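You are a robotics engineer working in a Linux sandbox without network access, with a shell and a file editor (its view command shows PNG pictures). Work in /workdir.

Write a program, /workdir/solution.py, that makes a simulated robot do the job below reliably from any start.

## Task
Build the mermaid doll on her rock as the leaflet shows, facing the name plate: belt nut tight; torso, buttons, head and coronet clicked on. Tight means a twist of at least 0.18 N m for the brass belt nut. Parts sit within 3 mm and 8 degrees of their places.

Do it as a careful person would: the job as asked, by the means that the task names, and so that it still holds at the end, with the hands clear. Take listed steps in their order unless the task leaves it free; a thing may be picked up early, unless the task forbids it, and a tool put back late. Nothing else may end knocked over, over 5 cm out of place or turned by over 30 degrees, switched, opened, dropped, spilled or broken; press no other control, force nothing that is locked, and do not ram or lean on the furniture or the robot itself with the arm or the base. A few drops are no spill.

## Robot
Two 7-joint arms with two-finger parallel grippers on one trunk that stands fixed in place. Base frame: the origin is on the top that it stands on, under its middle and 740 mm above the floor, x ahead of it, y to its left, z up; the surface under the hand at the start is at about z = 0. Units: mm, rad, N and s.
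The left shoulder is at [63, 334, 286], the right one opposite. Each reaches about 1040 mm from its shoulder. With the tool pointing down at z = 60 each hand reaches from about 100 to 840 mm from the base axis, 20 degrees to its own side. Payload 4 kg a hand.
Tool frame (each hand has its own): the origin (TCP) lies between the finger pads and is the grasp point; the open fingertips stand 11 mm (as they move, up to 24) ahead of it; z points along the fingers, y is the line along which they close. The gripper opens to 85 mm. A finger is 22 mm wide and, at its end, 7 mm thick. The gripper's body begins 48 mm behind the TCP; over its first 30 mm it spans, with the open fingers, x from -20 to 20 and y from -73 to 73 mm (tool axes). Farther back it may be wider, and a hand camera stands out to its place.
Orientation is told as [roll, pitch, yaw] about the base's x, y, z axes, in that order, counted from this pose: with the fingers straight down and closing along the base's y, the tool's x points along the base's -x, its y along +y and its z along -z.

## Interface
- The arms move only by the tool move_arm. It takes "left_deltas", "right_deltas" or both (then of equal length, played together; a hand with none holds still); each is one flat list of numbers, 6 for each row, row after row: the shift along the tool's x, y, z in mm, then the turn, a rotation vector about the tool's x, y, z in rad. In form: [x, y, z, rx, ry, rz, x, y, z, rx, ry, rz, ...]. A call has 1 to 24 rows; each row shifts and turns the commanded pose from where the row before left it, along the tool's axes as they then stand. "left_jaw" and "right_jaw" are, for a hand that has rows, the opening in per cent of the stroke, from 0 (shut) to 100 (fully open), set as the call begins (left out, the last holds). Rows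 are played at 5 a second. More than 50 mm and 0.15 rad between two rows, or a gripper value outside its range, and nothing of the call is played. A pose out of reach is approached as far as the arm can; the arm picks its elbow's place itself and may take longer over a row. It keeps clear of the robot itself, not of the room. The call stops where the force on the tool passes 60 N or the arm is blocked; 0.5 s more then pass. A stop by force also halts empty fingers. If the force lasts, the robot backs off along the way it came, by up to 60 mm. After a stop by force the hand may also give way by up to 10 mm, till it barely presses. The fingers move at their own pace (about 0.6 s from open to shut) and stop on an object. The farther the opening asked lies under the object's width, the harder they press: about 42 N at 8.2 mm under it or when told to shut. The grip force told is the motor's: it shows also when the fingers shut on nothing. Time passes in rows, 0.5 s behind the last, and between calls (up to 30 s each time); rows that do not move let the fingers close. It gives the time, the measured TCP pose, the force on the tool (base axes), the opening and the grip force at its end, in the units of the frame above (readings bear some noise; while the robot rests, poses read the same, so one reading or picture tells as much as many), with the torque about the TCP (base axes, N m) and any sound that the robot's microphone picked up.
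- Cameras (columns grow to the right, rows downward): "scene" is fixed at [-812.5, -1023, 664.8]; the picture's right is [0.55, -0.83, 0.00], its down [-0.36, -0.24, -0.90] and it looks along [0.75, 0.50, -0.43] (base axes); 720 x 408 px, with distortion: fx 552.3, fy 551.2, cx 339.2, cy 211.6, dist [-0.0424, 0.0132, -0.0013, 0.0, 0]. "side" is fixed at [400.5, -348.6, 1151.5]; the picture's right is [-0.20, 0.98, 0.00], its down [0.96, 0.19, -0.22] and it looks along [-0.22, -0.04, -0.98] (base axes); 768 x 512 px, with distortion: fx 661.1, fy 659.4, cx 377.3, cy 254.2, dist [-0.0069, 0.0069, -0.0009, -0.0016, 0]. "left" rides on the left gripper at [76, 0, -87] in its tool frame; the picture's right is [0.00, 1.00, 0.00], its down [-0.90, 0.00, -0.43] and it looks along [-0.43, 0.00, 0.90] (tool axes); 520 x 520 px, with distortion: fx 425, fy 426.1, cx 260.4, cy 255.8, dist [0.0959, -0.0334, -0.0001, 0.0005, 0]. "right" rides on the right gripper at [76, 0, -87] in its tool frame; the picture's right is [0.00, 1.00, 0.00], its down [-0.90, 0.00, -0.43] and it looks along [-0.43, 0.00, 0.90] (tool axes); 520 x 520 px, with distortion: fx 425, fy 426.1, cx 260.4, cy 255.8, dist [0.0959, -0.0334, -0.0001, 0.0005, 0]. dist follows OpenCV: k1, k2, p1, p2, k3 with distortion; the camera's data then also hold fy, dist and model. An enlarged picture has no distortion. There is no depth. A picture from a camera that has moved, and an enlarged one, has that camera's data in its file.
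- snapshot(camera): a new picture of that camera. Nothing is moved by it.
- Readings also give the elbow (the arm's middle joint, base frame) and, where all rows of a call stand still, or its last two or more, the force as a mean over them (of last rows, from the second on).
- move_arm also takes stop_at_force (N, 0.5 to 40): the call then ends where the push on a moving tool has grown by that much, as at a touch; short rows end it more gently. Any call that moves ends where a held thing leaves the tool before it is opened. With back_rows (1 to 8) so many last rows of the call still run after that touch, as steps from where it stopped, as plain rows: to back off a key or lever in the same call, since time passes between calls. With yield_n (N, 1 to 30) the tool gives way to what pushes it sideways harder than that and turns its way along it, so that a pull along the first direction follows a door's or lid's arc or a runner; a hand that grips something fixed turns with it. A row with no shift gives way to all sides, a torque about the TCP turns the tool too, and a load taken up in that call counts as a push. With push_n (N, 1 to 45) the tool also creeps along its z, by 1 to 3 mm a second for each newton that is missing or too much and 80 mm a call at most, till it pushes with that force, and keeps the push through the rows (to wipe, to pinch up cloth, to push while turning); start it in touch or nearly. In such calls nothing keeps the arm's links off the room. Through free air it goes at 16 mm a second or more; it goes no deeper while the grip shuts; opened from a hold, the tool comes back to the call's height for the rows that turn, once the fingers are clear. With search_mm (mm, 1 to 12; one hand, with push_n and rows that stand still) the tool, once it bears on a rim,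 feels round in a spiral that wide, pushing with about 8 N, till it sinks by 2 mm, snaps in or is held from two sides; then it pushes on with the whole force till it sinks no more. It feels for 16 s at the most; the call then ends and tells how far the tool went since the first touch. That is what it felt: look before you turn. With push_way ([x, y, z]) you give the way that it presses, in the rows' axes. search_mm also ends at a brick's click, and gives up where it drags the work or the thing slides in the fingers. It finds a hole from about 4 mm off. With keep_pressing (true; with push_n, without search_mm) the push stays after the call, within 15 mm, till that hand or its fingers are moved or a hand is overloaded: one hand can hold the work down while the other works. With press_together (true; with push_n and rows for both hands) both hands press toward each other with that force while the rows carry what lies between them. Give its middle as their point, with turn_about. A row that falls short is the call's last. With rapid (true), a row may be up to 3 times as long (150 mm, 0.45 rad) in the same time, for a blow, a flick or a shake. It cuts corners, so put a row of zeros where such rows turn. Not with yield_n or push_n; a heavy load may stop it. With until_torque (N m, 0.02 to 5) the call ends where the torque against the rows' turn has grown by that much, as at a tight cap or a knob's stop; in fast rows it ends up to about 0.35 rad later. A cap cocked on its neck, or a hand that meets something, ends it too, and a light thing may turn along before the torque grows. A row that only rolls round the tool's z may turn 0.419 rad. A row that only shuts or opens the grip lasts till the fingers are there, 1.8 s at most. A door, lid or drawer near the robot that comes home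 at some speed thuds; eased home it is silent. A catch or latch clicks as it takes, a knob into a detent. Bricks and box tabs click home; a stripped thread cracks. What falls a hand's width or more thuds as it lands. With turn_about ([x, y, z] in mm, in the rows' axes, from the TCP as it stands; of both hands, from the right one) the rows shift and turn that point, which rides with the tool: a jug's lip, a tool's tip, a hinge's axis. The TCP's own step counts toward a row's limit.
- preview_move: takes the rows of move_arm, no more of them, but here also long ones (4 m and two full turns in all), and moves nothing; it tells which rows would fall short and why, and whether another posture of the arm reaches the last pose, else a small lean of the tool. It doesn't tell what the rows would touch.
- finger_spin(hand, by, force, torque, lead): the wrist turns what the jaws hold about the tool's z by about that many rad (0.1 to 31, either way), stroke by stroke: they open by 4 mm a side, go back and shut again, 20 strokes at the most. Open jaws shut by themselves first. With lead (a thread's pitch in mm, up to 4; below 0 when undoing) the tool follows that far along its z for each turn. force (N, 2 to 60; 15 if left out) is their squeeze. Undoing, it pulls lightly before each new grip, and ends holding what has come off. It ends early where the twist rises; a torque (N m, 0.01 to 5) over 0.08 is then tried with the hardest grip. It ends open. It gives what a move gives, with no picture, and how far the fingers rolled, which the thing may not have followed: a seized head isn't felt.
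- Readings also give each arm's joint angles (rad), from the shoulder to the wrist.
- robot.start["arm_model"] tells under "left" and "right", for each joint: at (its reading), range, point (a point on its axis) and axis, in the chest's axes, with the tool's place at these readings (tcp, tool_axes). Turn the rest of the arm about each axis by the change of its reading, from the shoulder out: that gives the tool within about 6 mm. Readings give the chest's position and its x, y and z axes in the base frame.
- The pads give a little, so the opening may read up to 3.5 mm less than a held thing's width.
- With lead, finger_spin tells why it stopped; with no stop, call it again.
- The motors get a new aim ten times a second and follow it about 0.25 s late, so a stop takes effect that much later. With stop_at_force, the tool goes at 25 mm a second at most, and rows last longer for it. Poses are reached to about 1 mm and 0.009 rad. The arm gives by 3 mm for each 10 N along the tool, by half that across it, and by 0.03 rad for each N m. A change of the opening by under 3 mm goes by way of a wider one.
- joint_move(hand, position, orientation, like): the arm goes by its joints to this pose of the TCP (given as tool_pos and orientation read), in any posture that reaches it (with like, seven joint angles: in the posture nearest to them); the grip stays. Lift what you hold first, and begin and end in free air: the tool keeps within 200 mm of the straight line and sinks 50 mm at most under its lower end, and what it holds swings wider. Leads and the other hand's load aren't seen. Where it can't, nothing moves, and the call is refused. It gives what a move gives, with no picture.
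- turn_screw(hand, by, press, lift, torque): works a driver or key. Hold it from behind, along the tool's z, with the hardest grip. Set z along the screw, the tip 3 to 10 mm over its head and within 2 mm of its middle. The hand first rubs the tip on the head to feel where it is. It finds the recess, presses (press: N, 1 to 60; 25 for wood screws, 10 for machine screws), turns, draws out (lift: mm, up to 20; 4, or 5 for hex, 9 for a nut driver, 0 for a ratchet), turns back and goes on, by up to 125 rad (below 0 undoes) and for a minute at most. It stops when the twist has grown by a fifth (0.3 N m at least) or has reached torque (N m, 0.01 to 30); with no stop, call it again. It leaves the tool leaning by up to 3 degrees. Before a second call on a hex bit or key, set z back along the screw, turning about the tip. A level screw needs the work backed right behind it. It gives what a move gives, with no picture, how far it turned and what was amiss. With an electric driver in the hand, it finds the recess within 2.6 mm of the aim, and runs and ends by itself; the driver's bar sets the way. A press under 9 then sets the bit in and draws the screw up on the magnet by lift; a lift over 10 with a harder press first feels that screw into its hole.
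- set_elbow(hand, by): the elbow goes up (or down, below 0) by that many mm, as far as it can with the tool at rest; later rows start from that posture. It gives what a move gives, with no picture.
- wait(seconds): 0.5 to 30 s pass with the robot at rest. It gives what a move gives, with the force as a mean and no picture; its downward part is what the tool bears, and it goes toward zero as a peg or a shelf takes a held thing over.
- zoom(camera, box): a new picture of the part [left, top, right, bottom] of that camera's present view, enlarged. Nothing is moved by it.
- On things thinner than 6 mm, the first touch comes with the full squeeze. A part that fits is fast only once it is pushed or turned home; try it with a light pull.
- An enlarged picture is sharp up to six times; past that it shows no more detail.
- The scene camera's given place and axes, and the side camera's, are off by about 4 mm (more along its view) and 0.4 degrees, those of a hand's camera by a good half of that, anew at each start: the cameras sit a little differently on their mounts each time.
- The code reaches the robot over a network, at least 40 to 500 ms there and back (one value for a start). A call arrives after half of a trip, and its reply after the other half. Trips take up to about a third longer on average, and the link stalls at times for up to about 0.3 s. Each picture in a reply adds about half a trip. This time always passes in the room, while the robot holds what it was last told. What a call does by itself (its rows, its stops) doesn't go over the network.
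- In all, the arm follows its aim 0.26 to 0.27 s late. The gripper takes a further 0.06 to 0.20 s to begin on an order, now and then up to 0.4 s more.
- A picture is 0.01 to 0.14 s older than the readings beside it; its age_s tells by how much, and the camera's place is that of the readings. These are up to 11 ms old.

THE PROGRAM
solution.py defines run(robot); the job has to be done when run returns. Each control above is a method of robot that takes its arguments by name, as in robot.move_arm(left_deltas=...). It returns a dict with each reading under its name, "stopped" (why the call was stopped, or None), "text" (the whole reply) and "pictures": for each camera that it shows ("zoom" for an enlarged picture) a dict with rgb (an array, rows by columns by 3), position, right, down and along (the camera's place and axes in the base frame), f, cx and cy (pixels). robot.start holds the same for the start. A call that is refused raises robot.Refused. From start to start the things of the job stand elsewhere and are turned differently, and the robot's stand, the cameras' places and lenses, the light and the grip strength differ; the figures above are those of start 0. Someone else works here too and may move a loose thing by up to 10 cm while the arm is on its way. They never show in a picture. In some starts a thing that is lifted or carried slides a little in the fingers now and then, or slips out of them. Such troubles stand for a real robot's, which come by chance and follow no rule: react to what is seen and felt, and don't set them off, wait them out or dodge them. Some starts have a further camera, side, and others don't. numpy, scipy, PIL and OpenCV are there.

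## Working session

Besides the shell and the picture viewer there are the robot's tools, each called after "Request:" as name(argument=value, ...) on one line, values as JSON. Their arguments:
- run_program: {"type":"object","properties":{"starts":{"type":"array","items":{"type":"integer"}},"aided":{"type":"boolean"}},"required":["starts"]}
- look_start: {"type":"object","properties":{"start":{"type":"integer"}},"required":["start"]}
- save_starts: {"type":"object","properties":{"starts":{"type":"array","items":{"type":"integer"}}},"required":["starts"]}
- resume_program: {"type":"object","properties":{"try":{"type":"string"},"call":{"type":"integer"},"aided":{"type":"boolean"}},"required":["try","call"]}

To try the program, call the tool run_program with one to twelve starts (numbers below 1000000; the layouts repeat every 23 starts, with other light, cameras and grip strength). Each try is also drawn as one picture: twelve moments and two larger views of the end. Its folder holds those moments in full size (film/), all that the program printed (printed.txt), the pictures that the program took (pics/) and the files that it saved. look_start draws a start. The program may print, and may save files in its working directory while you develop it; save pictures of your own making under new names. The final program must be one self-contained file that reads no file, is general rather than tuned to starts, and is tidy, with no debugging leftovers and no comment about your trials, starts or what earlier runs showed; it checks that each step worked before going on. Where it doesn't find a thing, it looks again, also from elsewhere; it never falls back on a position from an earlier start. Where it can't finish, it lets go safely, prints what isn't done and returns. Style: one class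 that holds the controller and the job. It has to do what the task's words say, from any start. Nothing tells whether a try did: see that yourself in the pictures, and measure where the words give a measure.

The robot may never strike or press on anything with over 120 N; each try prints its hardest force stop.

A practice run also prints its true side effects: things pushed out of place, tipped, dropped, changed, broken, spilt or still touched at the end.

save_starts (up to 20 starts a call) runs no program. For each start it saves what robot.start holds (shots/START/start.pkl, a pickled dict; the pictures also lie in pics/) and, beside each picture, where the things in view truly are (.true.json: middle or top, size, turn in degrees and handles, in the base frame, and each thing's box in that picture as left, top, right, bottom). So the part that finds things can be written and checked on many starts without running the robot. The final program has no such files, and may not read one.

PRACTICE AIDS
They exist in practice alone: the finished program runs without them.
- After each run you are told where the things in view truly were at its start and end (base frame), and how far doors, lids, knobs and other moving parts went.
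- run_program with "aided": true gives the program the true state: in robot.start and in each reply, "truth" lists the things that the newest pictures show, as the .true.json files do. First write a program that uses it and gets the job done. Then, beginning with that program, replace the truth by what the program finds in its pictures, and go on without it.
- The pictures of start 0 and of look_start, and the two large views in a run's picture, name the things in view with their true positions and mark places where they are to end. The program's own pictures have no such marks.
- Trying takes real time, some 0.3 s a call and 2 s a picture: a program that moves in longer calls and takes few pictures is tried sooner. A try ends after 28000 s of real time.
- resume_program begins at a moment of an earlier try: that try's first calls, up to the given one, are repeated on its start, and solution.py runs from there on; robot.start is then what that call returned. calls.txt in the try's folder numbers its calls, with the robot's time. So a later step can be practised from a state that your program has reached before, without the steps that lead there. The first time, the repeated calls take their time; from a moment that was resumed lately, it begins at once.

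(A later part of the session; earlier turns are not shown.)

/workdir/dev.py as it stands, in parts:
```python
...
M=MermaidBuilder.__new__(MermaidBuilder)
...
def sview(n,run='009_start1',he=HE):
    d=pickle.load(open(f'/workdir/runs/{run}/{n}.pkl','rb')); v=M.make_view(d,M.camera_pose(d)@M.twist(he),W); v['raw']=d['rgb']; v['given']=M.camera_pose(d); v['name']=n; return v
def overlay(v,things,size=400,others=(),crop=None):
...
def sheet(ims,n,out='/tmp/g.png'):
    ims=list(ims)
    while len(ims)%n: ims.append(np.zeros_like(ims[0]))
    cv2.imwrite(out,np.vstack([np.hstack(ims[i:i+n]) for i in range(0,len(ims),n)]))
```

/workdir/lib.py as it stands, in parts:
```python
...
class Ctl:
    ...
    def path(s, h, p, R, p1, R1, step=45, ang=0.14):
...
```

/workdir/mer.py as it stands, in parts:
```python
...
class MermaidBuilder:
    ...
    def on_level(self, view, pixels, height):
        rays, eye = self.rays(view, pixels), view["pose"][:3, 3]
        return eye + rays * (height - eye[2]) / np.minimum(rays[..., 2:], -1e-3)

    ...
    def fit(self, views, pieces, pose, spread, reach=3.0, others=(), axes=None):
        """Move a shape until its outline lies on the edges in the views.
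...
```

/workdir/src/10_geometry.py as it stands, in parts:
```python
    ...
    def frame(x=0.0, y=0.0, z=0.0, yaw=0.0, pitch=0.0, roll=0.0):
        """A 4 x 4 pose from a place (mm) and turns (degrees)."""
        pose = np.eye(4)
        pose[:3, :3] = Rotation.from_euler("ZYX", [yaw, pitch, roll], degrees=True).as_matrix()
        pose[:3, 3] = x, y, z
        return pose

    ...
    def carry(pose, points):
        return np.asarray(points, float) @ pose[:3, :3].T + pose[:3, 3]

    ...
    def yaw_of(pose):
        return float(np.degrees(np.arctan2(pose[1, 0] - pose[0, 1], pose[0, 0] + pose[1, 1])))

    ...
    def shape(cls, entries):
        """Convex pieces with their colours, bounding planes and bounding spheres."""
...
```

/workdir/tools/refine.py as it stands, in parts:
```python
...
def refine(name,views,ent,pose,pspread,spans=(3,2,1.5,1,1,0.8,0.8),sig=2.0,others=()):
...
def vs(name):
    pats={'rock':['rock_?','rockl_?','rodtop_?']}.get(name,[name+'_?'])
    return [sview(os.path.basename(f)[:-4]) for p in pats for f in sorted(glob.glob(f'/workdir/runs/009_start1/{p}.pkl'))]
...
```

View /tmp/h.png

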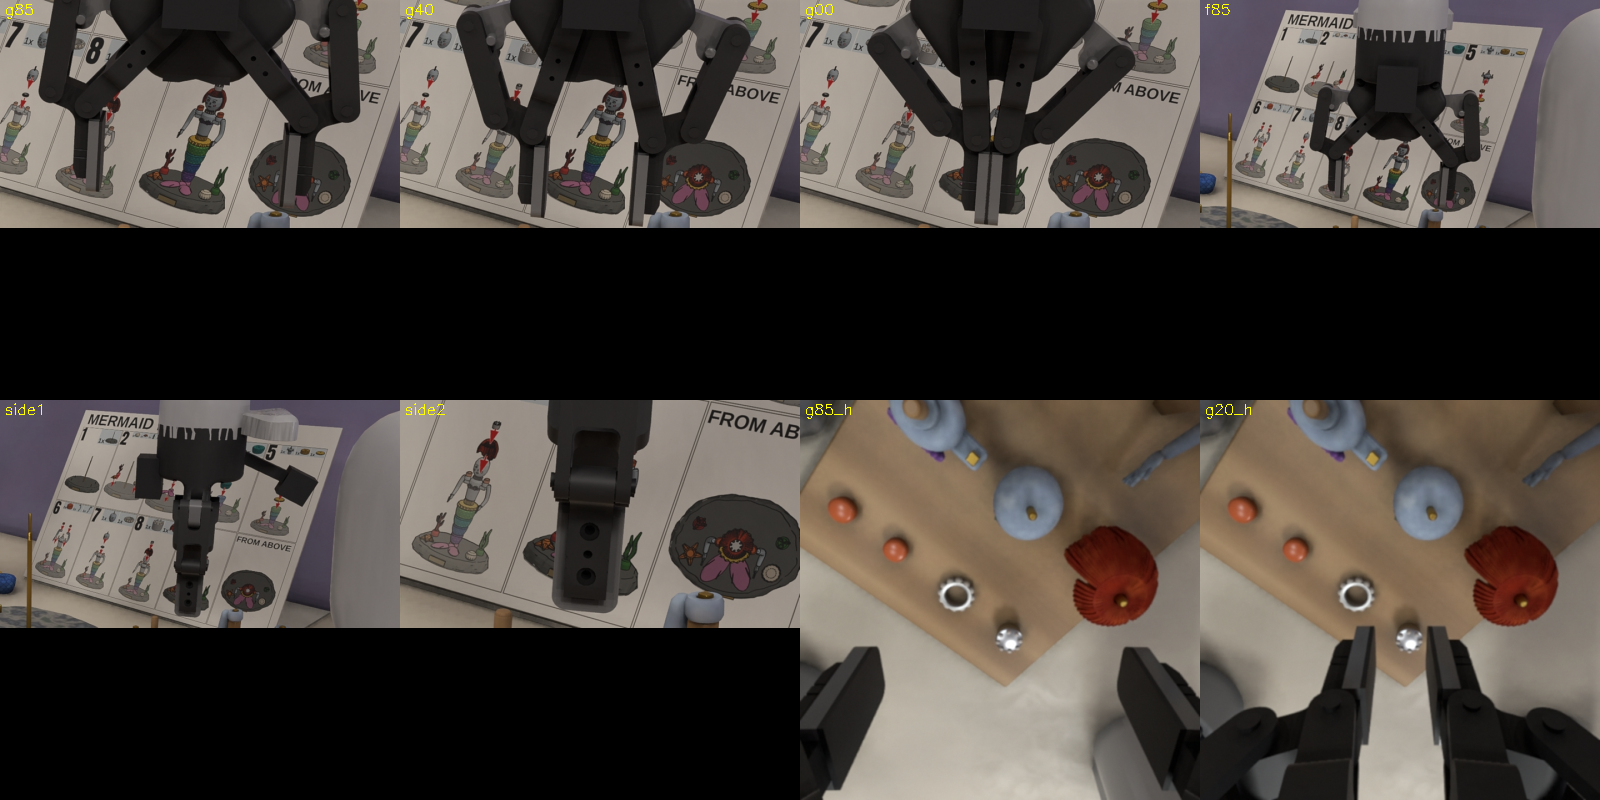

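```bash
cd /workdir; cut -c1-150 runs/009_start1/calls.txt | head -40; grep jm runs/009_start1/printed.txt | head; cat > /tmp/t.py <<'E'
import sys; sys.path.insert(0,'/workdir'); sys.path.insert(0,'/workdir/tools')
from dev import *
from refine import *
out=pickle.load(open('/workdir/tools/models.pkl','rb'))
ims=[]
def best(name,mk,ns,xyz):
    V=vs(name); res=[]
    for n in ns:
        sh=M.shape(mk(n))
        for y in np.arange(0,360/n,360/n/4):
            T,sc,_=M.fit(V,sh,M.frame(*xyz,y),[1,1,0,0,0,3],2)
            res.append((sc,n,T))
    res.sort(key=lambda a:-a[0]); print([(round(a[0],2),a[1],round(M.yaw_of(a[2]),1)) for a in res[:8]])
    e,T,sc=refine(name,V,mk(res[0][1]),res[0][2],[1,1,0,0,0,3],sig=1.0); print(name,sc,T[:3,3],M.yaw_of(T),e); out[name]=(e,T)
    ims.extend(overlay(v,[(M.shape(e),T)],260) for v in V[:3])
best('frill',lambda n:[('yellow','lathe',0,0,1,[26.5,0,26.5,10]),('yellow','round',n,'prism',0,10,[26.3,-3.8,28.5,0,26.3,3.8,20,0])],(18,20,22),(492,329,0))
best('neck',lambda n:[('silver','lathe',0,0,1,[10.,0,10.8,1.,10.8,6.,10.,7]),('white','round',n,'tube',[11.2,0,3.5,2.4])],(12,13,14),(161.2,-110.4,8))
e,T=out['rock']; print(e,T)
V=vs('rock'); ims+=[overlay(v,[(M.shape(e),T)],260) for v in V[:12]]
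sheet(ims,6); pickle.dump(out,open('/workdir/tools/models.pkl','wb'))
for k,v in out.items(): print(k,v[0],v[1][:3,3].round(1),round(M.yaw_of(v[1]),1))
E
python3 /tmp/t.py
```

```text
1 5.8 s move_arm
2 11.6 s move_arm
3 13.3 s move_arm
4 14.5 s move_arm
5 19.6 s joint_move
6 21.4 s move_arm
7 21.8 s zoom
8 25.9 s move_arm
9 26.4 s zoom
10 30.5 s move_arm
11 30.9 s zoom
12 32.7 s move_arm
13 36.5 s joint_move
14 38.5 s move_arm
15 39.0 s zoom
16 43.5 s move_arm
17 43.9 s zoom
18 47.8 s move_arm
19 48.2 s zoom
20 48.8 s zoom
21 50.7 s move_arm
22 54.8 s joint_move
23 56.8 s move_arm
24 57.2 s zoom
25 57.9 s zoom
26 64.4 s move_arm
27 64.8 s zoom
28 65.5 s zoom
29 71.1 s move_arm
30 71.5 s zoom
31 72.1 s zoom
32 72.8 s zoom
33 73.4 s zoom
34 74.0 s zoom
35 74.8 s zoom
36 75.3 s zoom
37 76.0 s zoom
38 76.6 s zoom
39 78.6 s move_arm
40 82.6 s joint_move
jm [ 0.59  0.25  0.    1.56 -0.2   1.63  2.56] [ 0.57  0.25 -0.02  1.56 -0.19  1.63  2.56] 19.6
jm [ 0.32  0.38  0.    1.37 -0.21  1.66 -0.66] [ 0.32  0.38 -0.    1.37 -0.21  1.67 -0.66] 36.5
jm [ 0.26  0.5  -0.    1.3  -0.34  1.84 -0.62] [ 0.26  0.5   0.01  1.3  -0.34  1.85 -0.61] 54.8
jm [ 1.47 -0.06  0.    1.94  0.3   0.93  2.41] [ 1.31 -0.06 -0.15  1.94  0.29  0.92  2.42] 82.6
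jm [ 0.49  0.12  0.    1.84 -0.65  1.17 -1.46] [ 0.52  0.12  0.03  1.84 -0.66  1.18 -1.44] 106.8
jm [-0.47 -0.29 -0.    2.02 -0.06  1.36 -2.32] [-0.47 -0.29  0.01  2.02 -0.06  1.36 -2.31] 181.9
jm [1.17 0.13 0.   1.82 0.64 0.94 1.81] [ 1.1   0.13 -0.08  1.82  0.65  0.95  1.79] 241.1
[(0.26, 18, 13.8), (0.23, 18, 11.8), (0.22, 20, 4.9), (0.22, 20, 8.9), (0.22, 20, 11.7), (0.2, 22, 0.7), (0.2, 18, -1.9), (0.2, 22, 4.4)]
frill 0.31811174044766716 [491.58 327.9   -0.  ] 12.365257769684865 [('yellow', 'lathe', 0, 0, 1, [26.9, 0, 26.4, 10]), ('yellow', 'round', 18, 'prism', 0, 10, [26.4, -3.2, 28.1, 0, 27.0, 4.7, 20, 0])]
[(0.35, 12, 8.5), (0.34, 12, 9.0), (0.34, 12, 7.8), (0.31, 14, 0.8), (0.3, 14, 4.3), (0.29, 14, 20.3), (0.29, 13, 19.4), (0.29, 13, -0.2)]
neck 0.5403555380098666 [ 160.9  -110.44    8.  ] 8.907073723052376 [('silver', 'lathe', 0, 0, 1, [9.3, 0, 11.1, 1.4, 12.4, 5.9, 10.6, 7]), ('white', 'round', 12, 'tube', [11.3, 0, 3.8, 2.6])]
[('brass', 'lathe', 0, 0, 1, [2.9, 27.7, 2.9, 151.2, 1.9, 153.4]), ('brass', 'lathe', 0, 0, 1, [2.0, 153, 2.0, 174.1, 1.3, 175.8]), ('brass', 'mirror', 'lathe', 69.6, -29.8, 1, [1.9, 27.8, 1.9, 36.6, 1.2, 38.0]), ('brass', 'mirror', 'lathe', 71.6, 21.9, 1, [1.9, 27.9, 1.9, 36.9, 1.6, 37.7]), ('yellow', 'box', -24.5, 24.7, -86.5, -83.5, 17.5, 17.8), ('rock', 'lathe', 0, 0, 0.8, [108, 0, 108, 15, 100, 27])] [[ -0.16   0.99  -0.   279.64]
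 [ -0.99  -0.16   0.   100.61]
 [  0.     0.     1.     0.  ]
 [  0.     0.     0.     1.  ]]
purple [('purple', 'lathe', 0, 0, 1, [11.1, 0, 14.9, 9.5, 16.4, 20.8, 13.7, 24])] [184.  427.8  -0. ] 0.0
blue [('blue', 'lathe', 0, 0, 1, [14.2, 0, 19.0, 9.7, 20.9, 20.6, 18.5, 24])] [452.4 266.    0. ] -0.0
teal [('teal', 'lathe', 0, 0, 1, [18.9, 0, 23.2, 10.0, 24.8, 20.5, 22.3, 24])] [394.  345.9  -0. ] -0.0
green [('green', 'lathe', 0, 0, 1, [23.1, 0, 26.2, 9.9, 26.8, 20.6, 24.3, 24])] [371.5 263.8   0. ] 0.0
frill [('yellow', 'lathe', 0, 0, 1, [26.9, 0, 26.4, 10]), ('yellow', 'round', 18, 'prism', 0, 10, [26.4, -3.2, 28.1, 0, 27.0, 4.7, 20, 0])] [491.6 327.9  -0. ] 12.4
nut [('brass', 'lathe', 0, 0, 1, [13.0, 0, 14.1, 0.9, 14.0, 10.0, 12.6, 12])] [416.4 422.9  -0. ] 0.0
urchin [('white', 'lathe', 0, 0, 1, [9.8, 0, 14.4, 3.2, 15.0, 9.3, 13.1, 14.9, 9.3, 18.1, 4.0, 19])] [536.9 390.9   0. ] 0.0
star [('orange', 'lathe', 0, 0, 1, [8.7, 0, 9.5, 4.8, 8.6, 9.8, 5.8, 14]), ('orange', 'round', 5, 'tube', [8.5, 0, 6.1, 5.4, 18.5, 0, 3.0, 2.5])] [235.7 337.5  -0. ] -134.0
coral [('red', 'lathe', 0, 0, 1, [10.5, 0, 10.4, 8.8, 7.2, 13.8]), ('red', 'tube', [0, 0, 14.6, 4.6, 1.4, -0.0, 29.5, 3.8, -0.1, -0.2, 43.9, 3.2, -2.0, -0.0, 57.0, 2.9]), ('red', 'tube', [1.2, -0.2, 25.7, 2.9, 8.5, -0.1, 32.0, 2.5, 10.9, -0.1, 42.1, 2.2]), ('red', 'tube', [0.6, 0.6, 42.0, 2.7, 4.7, 7.1, 48.9, 2.6, 5.9, 9.1, 59.1, 2.2]), ('red', 'tube', [-1.2, 1.5, 30.9, 2.5, -4.3, 7.3, 37.1, 2.5, -5.5, 9.4, 47.1, 2.2]), ('red', 'tube', [-0.7, -1.4, 36.9, 3.5, -4.3, -7.5, 41.9, 2.3, -5.3, -9.5, 52.1, 2.2])] [320.3 357.7  -0. ] -99.0
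weed [('weed', 'lathe', 0, 0, 1, [10.4, 0, 10.4, 8.8, 7.1, 13.9]), ('weed', 'tube', [2.2, 1.1, 14.2, 1.6, 7.5, 2.4, 30.7, 3.4, 5.8, 1.3, 41.3, 3.6, 4.7, 1.6, 51.9, 2.9, 8.5, 2.5, 67.2, 1.6]), ('weed', 'tube', [-1.0, 2.0, 13.9, 3.0, -6.7, 4.9, 27.8, 3.9, -3.4, 3.4, 42.8, 3.1, -6.5, 5.9, 55.4, 1.5]), ('weed', 'tube', [-1.1, -1.8, 14.1, 1.7, -1.3, -6.6, 26.5, 4.3, -3.8, -4.5, 37.1, 0.8, -2.0, -8.5, 46.5, 1.5])] [309.9 428.   -0. ] -134.0
fin [('pink', 'lathe', 0, 0, 1, [10.9, 0, 12.9, 2.7, 12.8, 8.9, 10.3, 12]), ('pink', 'egg', 0, -16.6, 5.8, 10.4, 11.0, 5.8, 0), ('pink', 'mirror', 'egg', 20.8, -41.6, 5.3, 30.3, 15.1, 5.1, -60.0)] [195.7 239.4  -0. ] -126.0
rock [('brass', 'lathe', 0, 0, 1, [2.9, 27.7, 2.9, 151.2, 1.9, 153.4]), ('brass', 'lathe', 0, 0, 1, [2.0, 153, 2.0, 174.1, 1.3, 175.8]), ('brass', 'mirror', 'lathe', 69.6, -29.8, 1, [1.9, 27.8, 1.9, 36.6, 1.2, 38.0]), ('brass', 'mirror', 'lathe', 71.6, 21.9, 1, [1.9, 27.9, 1.9, 36.9, 1.6, 37.7]), ('yellow', 'box', -24.5, 24.7, -86.5, -83.5, 17.5, 17.8), ('rock', 'lathe', 0, 0, 0.8, [108, 0, 108, 15, 100, 27])] [279.6 100.6   0. ] -99.1
torso [('skin', 'lathe', 0, 0, 0.8, [13.7, 0, 15.0, 8.3, 17.4, 30.9, 18.1, 41.2, 17.8, 49.6, 8.8, 54.6]), ('skin', 'lathe', 0, 0, 1, [7.5, 54.0, 7.2, 63.0]), ('skin', 'mirror', 'box', 15, 32.3, -5.8, 5.7, 37.2, 41.7), ('brass', 'mirror', 'box', 25.5, 30.1, -2.4, 2.3, 43, 58.9), ('wood', 'lathe', 0, 0, 1, [3.7, 60, 3.8, 76.7, 3.4, 78.6]), ('purple', 'mirror', 'egg', 9.4, -12.8, 34.7, 7.2, 2.3, 5.3, 17.7)] [267.5 -69.2   8. ] -111.0
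head [('skin', 'lathe', 0, 0, 1, [10.0, 0, 15.3, 5.8, 19.5, 15.4, 20.3, 26.3, 19.3, 34.9, 15.3, 42.3, 5.0, 45.0]), ('skin', 'egg', 0, -19.6, 20.2, 1.9, 2.1, 2.7, 0), ('brass', 'lathe', 0, 0, 1, [2.4, 44, 2.3, 58.8, 1.6, 60.4])] [ 243.6 -131.3    8. ] -111.0
wig [('yarn', 'lathe', 0, 0, 1, [22.7, -8.7, 19.3, -2.5, 15.3, 0.9, 4, 2.0]), ('yarn', 'arc', -5.0, 45.0, 2, [16.3, 0.4, 23.3, -8.0, 27.9, -20.4, 26.9, -37.6, 23, -35.9, 21, -14.0]), ('yarn', 'arc', 134.5, 184.6, 2, [14.3, -0.2, 22.6, -8.2, 28.0, -19.8, 26.8, -36.8, 23, -39.1, 21, -14.0]), ('yarn', 'arc', 45, 135, 4, [16.7, -0.1, 23.2, -8.3, 28.1, -21.4, 27.5, -53.4, 23, -54.6, 21, -14.0])] [ 221.2 -189.8   75. ] -111.0
rarm [('skin', 'lathe', 0, 0, 1, [7.2, 0, 8.2, 2.2, 8.1, 8.1, 6.9, 10.2]), ('skin', 'tube', [-11.8, 0.1, 2.7, 5.4, -15.7, 0.6, -13.0, 5.5, -17.7, -0.5, -28.7, 4.9, -17.3, -8.3, -36.6, 4.5, -16.1, -19.4, -43.0, 3.6]), ('skin', 'egg', -15.0, -27.4, -46.5, 3.1, 7.6, 5.4, 0), ('hand', 'prism', -57, -45, [-15, -30, -12, -30, -11, -43, -15, -43])] [ 339.5 -131.1   76. ] -111.0
neck [('silver', 'lathe', 0, 0, 1, [9.3, 0, 11.1, 1.4, 12.4, 5.9, 10.6, 7]), ('white', 'round', 12, 'tube', [11.3, 0, 3.8, 2.6])] [ 160.9 -110.4    8. ] 8.9
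crown [('mirror', 'lathe', 0, 0, 1, [9.0, 0, 9.0, 13.0]), ('silver', 'lathe', 0, 0, 1, [10.4, 11.8, 9.3, 13.1]), ('white', 'round', 8, 'tube', [8.5, 0, 13.8, 1.7])] [ 142.1 -159.5    8. ] -110.9
butt [('button', 'lathe', 0, 0, 1, [7.6, 0, 7.9, 0.7, 8.0, 7.4, 6.4, 8.9, 3.0, 10.5])] [180.  -61.1   8. ] 0.0
```

View /tmp/g.png

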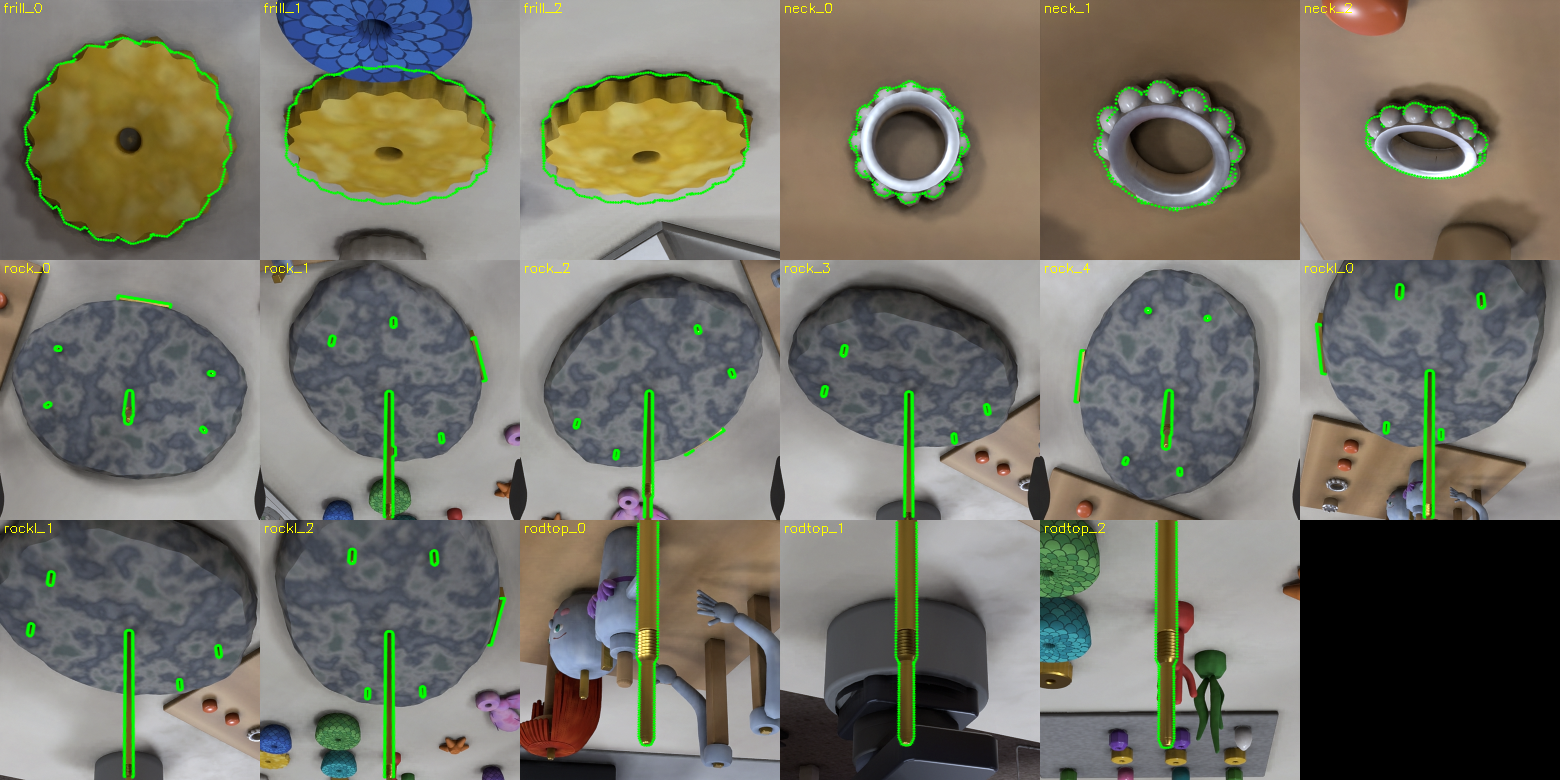

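```bash
cd /workdir; cat > /tmp/t.py <<'E'
import sys; sys.path.insert(0,'/workdir'); sys.path.insert(0,'/workdir/tools')
from dev import *
from refine import *
import glob
for s in range(23):
    T={}
    for f in glob.glob(f'/workdir/shots/{s}/**/*.true.json',recursive=True):
        d=json.load(open(f)); d=d if isinstance(d,list) else d.get('things',d)
        for t in d: T[t['name']]=t
    if s==0: print(T['red yarn wig'], T['right doll arm'],T['left doll arm'],T['display rock'])
    if 'red yarn wig' not in T: continue
    w=T['red yarn wig']; yaw=[v for k,v in w.items() if 'turn' in k or 'yaw' in k][0]
    F=np.linalg.inv(M.frame(*w['centre'][:2],0,yaw))
    print(s,yaw,[(n[:6],M.carry(F,T[n]['centre']).round(0)[:2].tolist(),[v for k,v in T[n].items() if 'turn' in k or 'yaw' in k][0]-yaw) for n in ('right doll arm','left doll arm','pearl necklace','doll torso') if n in T])
out=pickle.load(open('/workdir/tools/models.pkl','rb'))
F=M.frame(243.6,-131.3,0,-111); Fi=np.linalg.inv(F)
for k in ('torso','head','wig','rarm','neck','crown','butt'): print(k,M.carry(Fi,out[k][1][:3,3]))
v=sview('tray_0'); print(M.carry(Fi,M.on_level(v,[[102,34],[455,42],[433,447],[103,441]],8)))
print(M.carry(Fi,M.on_level(v,[[409,114]],14)))
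print(M.carry(Fi,M.on_level(v,[[208,451],[333,452]],88)))
ims=[]
e=[('wood','box',-100.,100.,-120.,120.,0,8),('wood','mirror','box',33.,41.,81.,89.,8,76)]
E
python3 /tmp/t.py
```

```text
{'name': 'red yarn wig', 'centre': [156.0, -772.0, 47.0], 'size': [54.0, 50.0, 60.0], 'yaw': -107.0, 'tilt': 0, 'foot_top_z': [17.0, 77.0]} {'name': 'right doll arm', 'centre': [253.0, -692.0, 53.0], 'size': [32.0, 52.0, 65.0], 'yaw': -107.0, 'tilt': 4, 'foot_top_z': [19.0, 87.0]} {'name': 'left doll arm', 'centre': [232.0, -761.0, 53.0], 'size': [32.0, 52.0, 65.0], 'yaw': -106.0, 'tilt': 4, 'foot_top_z': [19.0, 87.0]} {'name': 'display rock', 'centre': [208.0, -464.0, 88.0], 'size': [224.0, 172.0, 177.0], 'yaw': -99.0, 'tilt': 0, 'foot_top_z': [0.0, 177.0]}
0 -107.0 [('right ', [-105.0, 69.0], 0.0), ('left d', [-33.0, 69.0], 1.0), ('pearl ', [-53.0, -88.0], 0.0), ('doll t', [-131.0, -3.0], 0.0)]
1 -111.0 [('right ', [-105.0, 70.0], 0.0), ('left d', [-32.0, 70.0], 0.0), ('pearl ', [-53.0, -87.0], 0.0)]
2 -107.0 [('right ', [-104.0, 70.0], 0.0), ('left d', [-32.0, 70.0], 0.0), ('pearl ', [-53.0, -87.0], 0.0)]
3 -125.0 [('right ', [-104.0, 70.0], 0.0), ('left d', [-32.0, 69.0], 0.0), ('pearl ', [-53.0, -88.0], 0.0)]
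4 -114.0 [('right ', [-104.0, 70.0], 0.0), ('left d', [-31.0, 70.0], 0.0), ('pearl ', [-52.0, -87.0], 0.0)]
5 -111.0 [('right ', [-104.0, 70.0], 0.0), ('left d', [-32.0, 70.0], 0.0), ('pearl ', [-53.0, -87.0], 0.0)]
6 -101.0 [('right ', [-104.0, 70.0], 0.0), ('left d', [-32.0, 69.0], 0.0), ('pearl ', [-53.0, -88.0], 0.0)]
7 -125.0 [('right ', [-104.0, 70.0], 0.0), ('left d', [-32.0, 70.0], 0.0), ('pearl ', [-53.0, -88.0], 0.0)]
8 -119.0 [('right ', [-103.0, 71.0], 0.0), ('left d', [-31.0, 70.0], 0.0), ('pearl ', [-54.0, -87.0], 0.0)]
9 -102.0 [('right ', [-104.0, 71.0], 0.0), ('left d', [-31.0, 70.0], 0.0), ('pearl ', [-54.0, -87.0], 0.0)]
10 -99.0 [('right ', [-104.0, 71.0], -1.0), ('left d', [-31.0, 70.0], 0.0), ('pearl ', [-54.0, -88.0], 0.0)]
11 -115.0 [('right ', [-105.0, 69.0], 0.0), ('left d', [-33.0, 70.0], 1.0), ('pearl ', [-53.0, -88.0], 0.0), ('doll t', [-130.0, -3.0], 0.0)]
12 -111.0 [('right ', [-104.0, 69.0], 0.0), ('left d', [-32.0, 70.0], 0.0), ('pearl ', [-52.0, -87.0], 0.0)]
13 -103.0 [('right ', [-104.0, 70.0], 0.0), ('left d', [-32.0, 71.0], 0.0), ('pearl ', [-53.0, -87.0], 0.0)]
14 -108.0 [('right ', [-103.0, 71.0], 0.0), ('left d', [-31.0, 70.0], 0.0), ('pearl ', [-53.0, -87.0], 0.0)]
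15 -108.0 [('right ', [-105.0, 70.0], 0.0), ('left d', [-32.0, 70.0], 0.0), ('pearl ', [-53.0, -88.0], 0.0)]
16 -120.0 [('right ', [-103.0, 71.0], 0.0), ('left d', [-31.0, 70.0], 0.0), ('pearl ', [-53.0, -87.0], 0.0)]
17 -97.0 [('right ', [-104.0, 70.0], 0.0), ('left d', [-32.0, 70.0], 0.0), ('pearl ', [-53.0, -87.0], 0.0)]
18 -99.0 [('right ', [-104.0, 71.0], 0.0), ('left d', [-32.0, 70.0], 0.0), ('pearl ', [-53.0, -87.0], 0.0)]
19 -104.0 [('right ', [-104.0, 71.0], 0.0), ('left d', [-32.0, 70.0], 0.0), ('pearl ', [-53.0, -86.0], 0.0)]
20 -99.0 [('right ', [-104.0, 71.0], 0.0), ('left d', [-32.0, 70.0], 0.0), ('pearl ', [-53.0, -87.0], 0.0)]
21 -113.0 [('right ', [-103.0, 70.0], -1.0), ('left d', [-31.0, 70.0], 0.0), ('pearl ', [-53.0, -87.0], 0.0)]
22 -99.0 [('right ', [-104.0, 70.0], 0.0), ('left d', [-32.0, 70.0], 1.0), ('pearl ', [-52.0, -87.0], 0.0)]
torso [-66.53   0.08   8.  ]
head [0.04 0.01 8.  ]
wig [62.67  0.1  75.  ]
rarm [-34.59  89.49  76.02]
neck [ 10.16 -84.69   8.  ]
crown [ 62.72 -84.6    8.  ]
butt [-42.79 -84.5    8.  ]
[[  97.67 -127.42    8.  ]
 [-108.42 -127.46    8.  ]
 [-108.31  117.65    8.  ]
 [  98.4   118.57    8.  ]]
[[-82.05 -84.67  14.  ]]
[[ 24.87  88.58  88.  ]
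 [-34.81  87.69  88.  ]]
```

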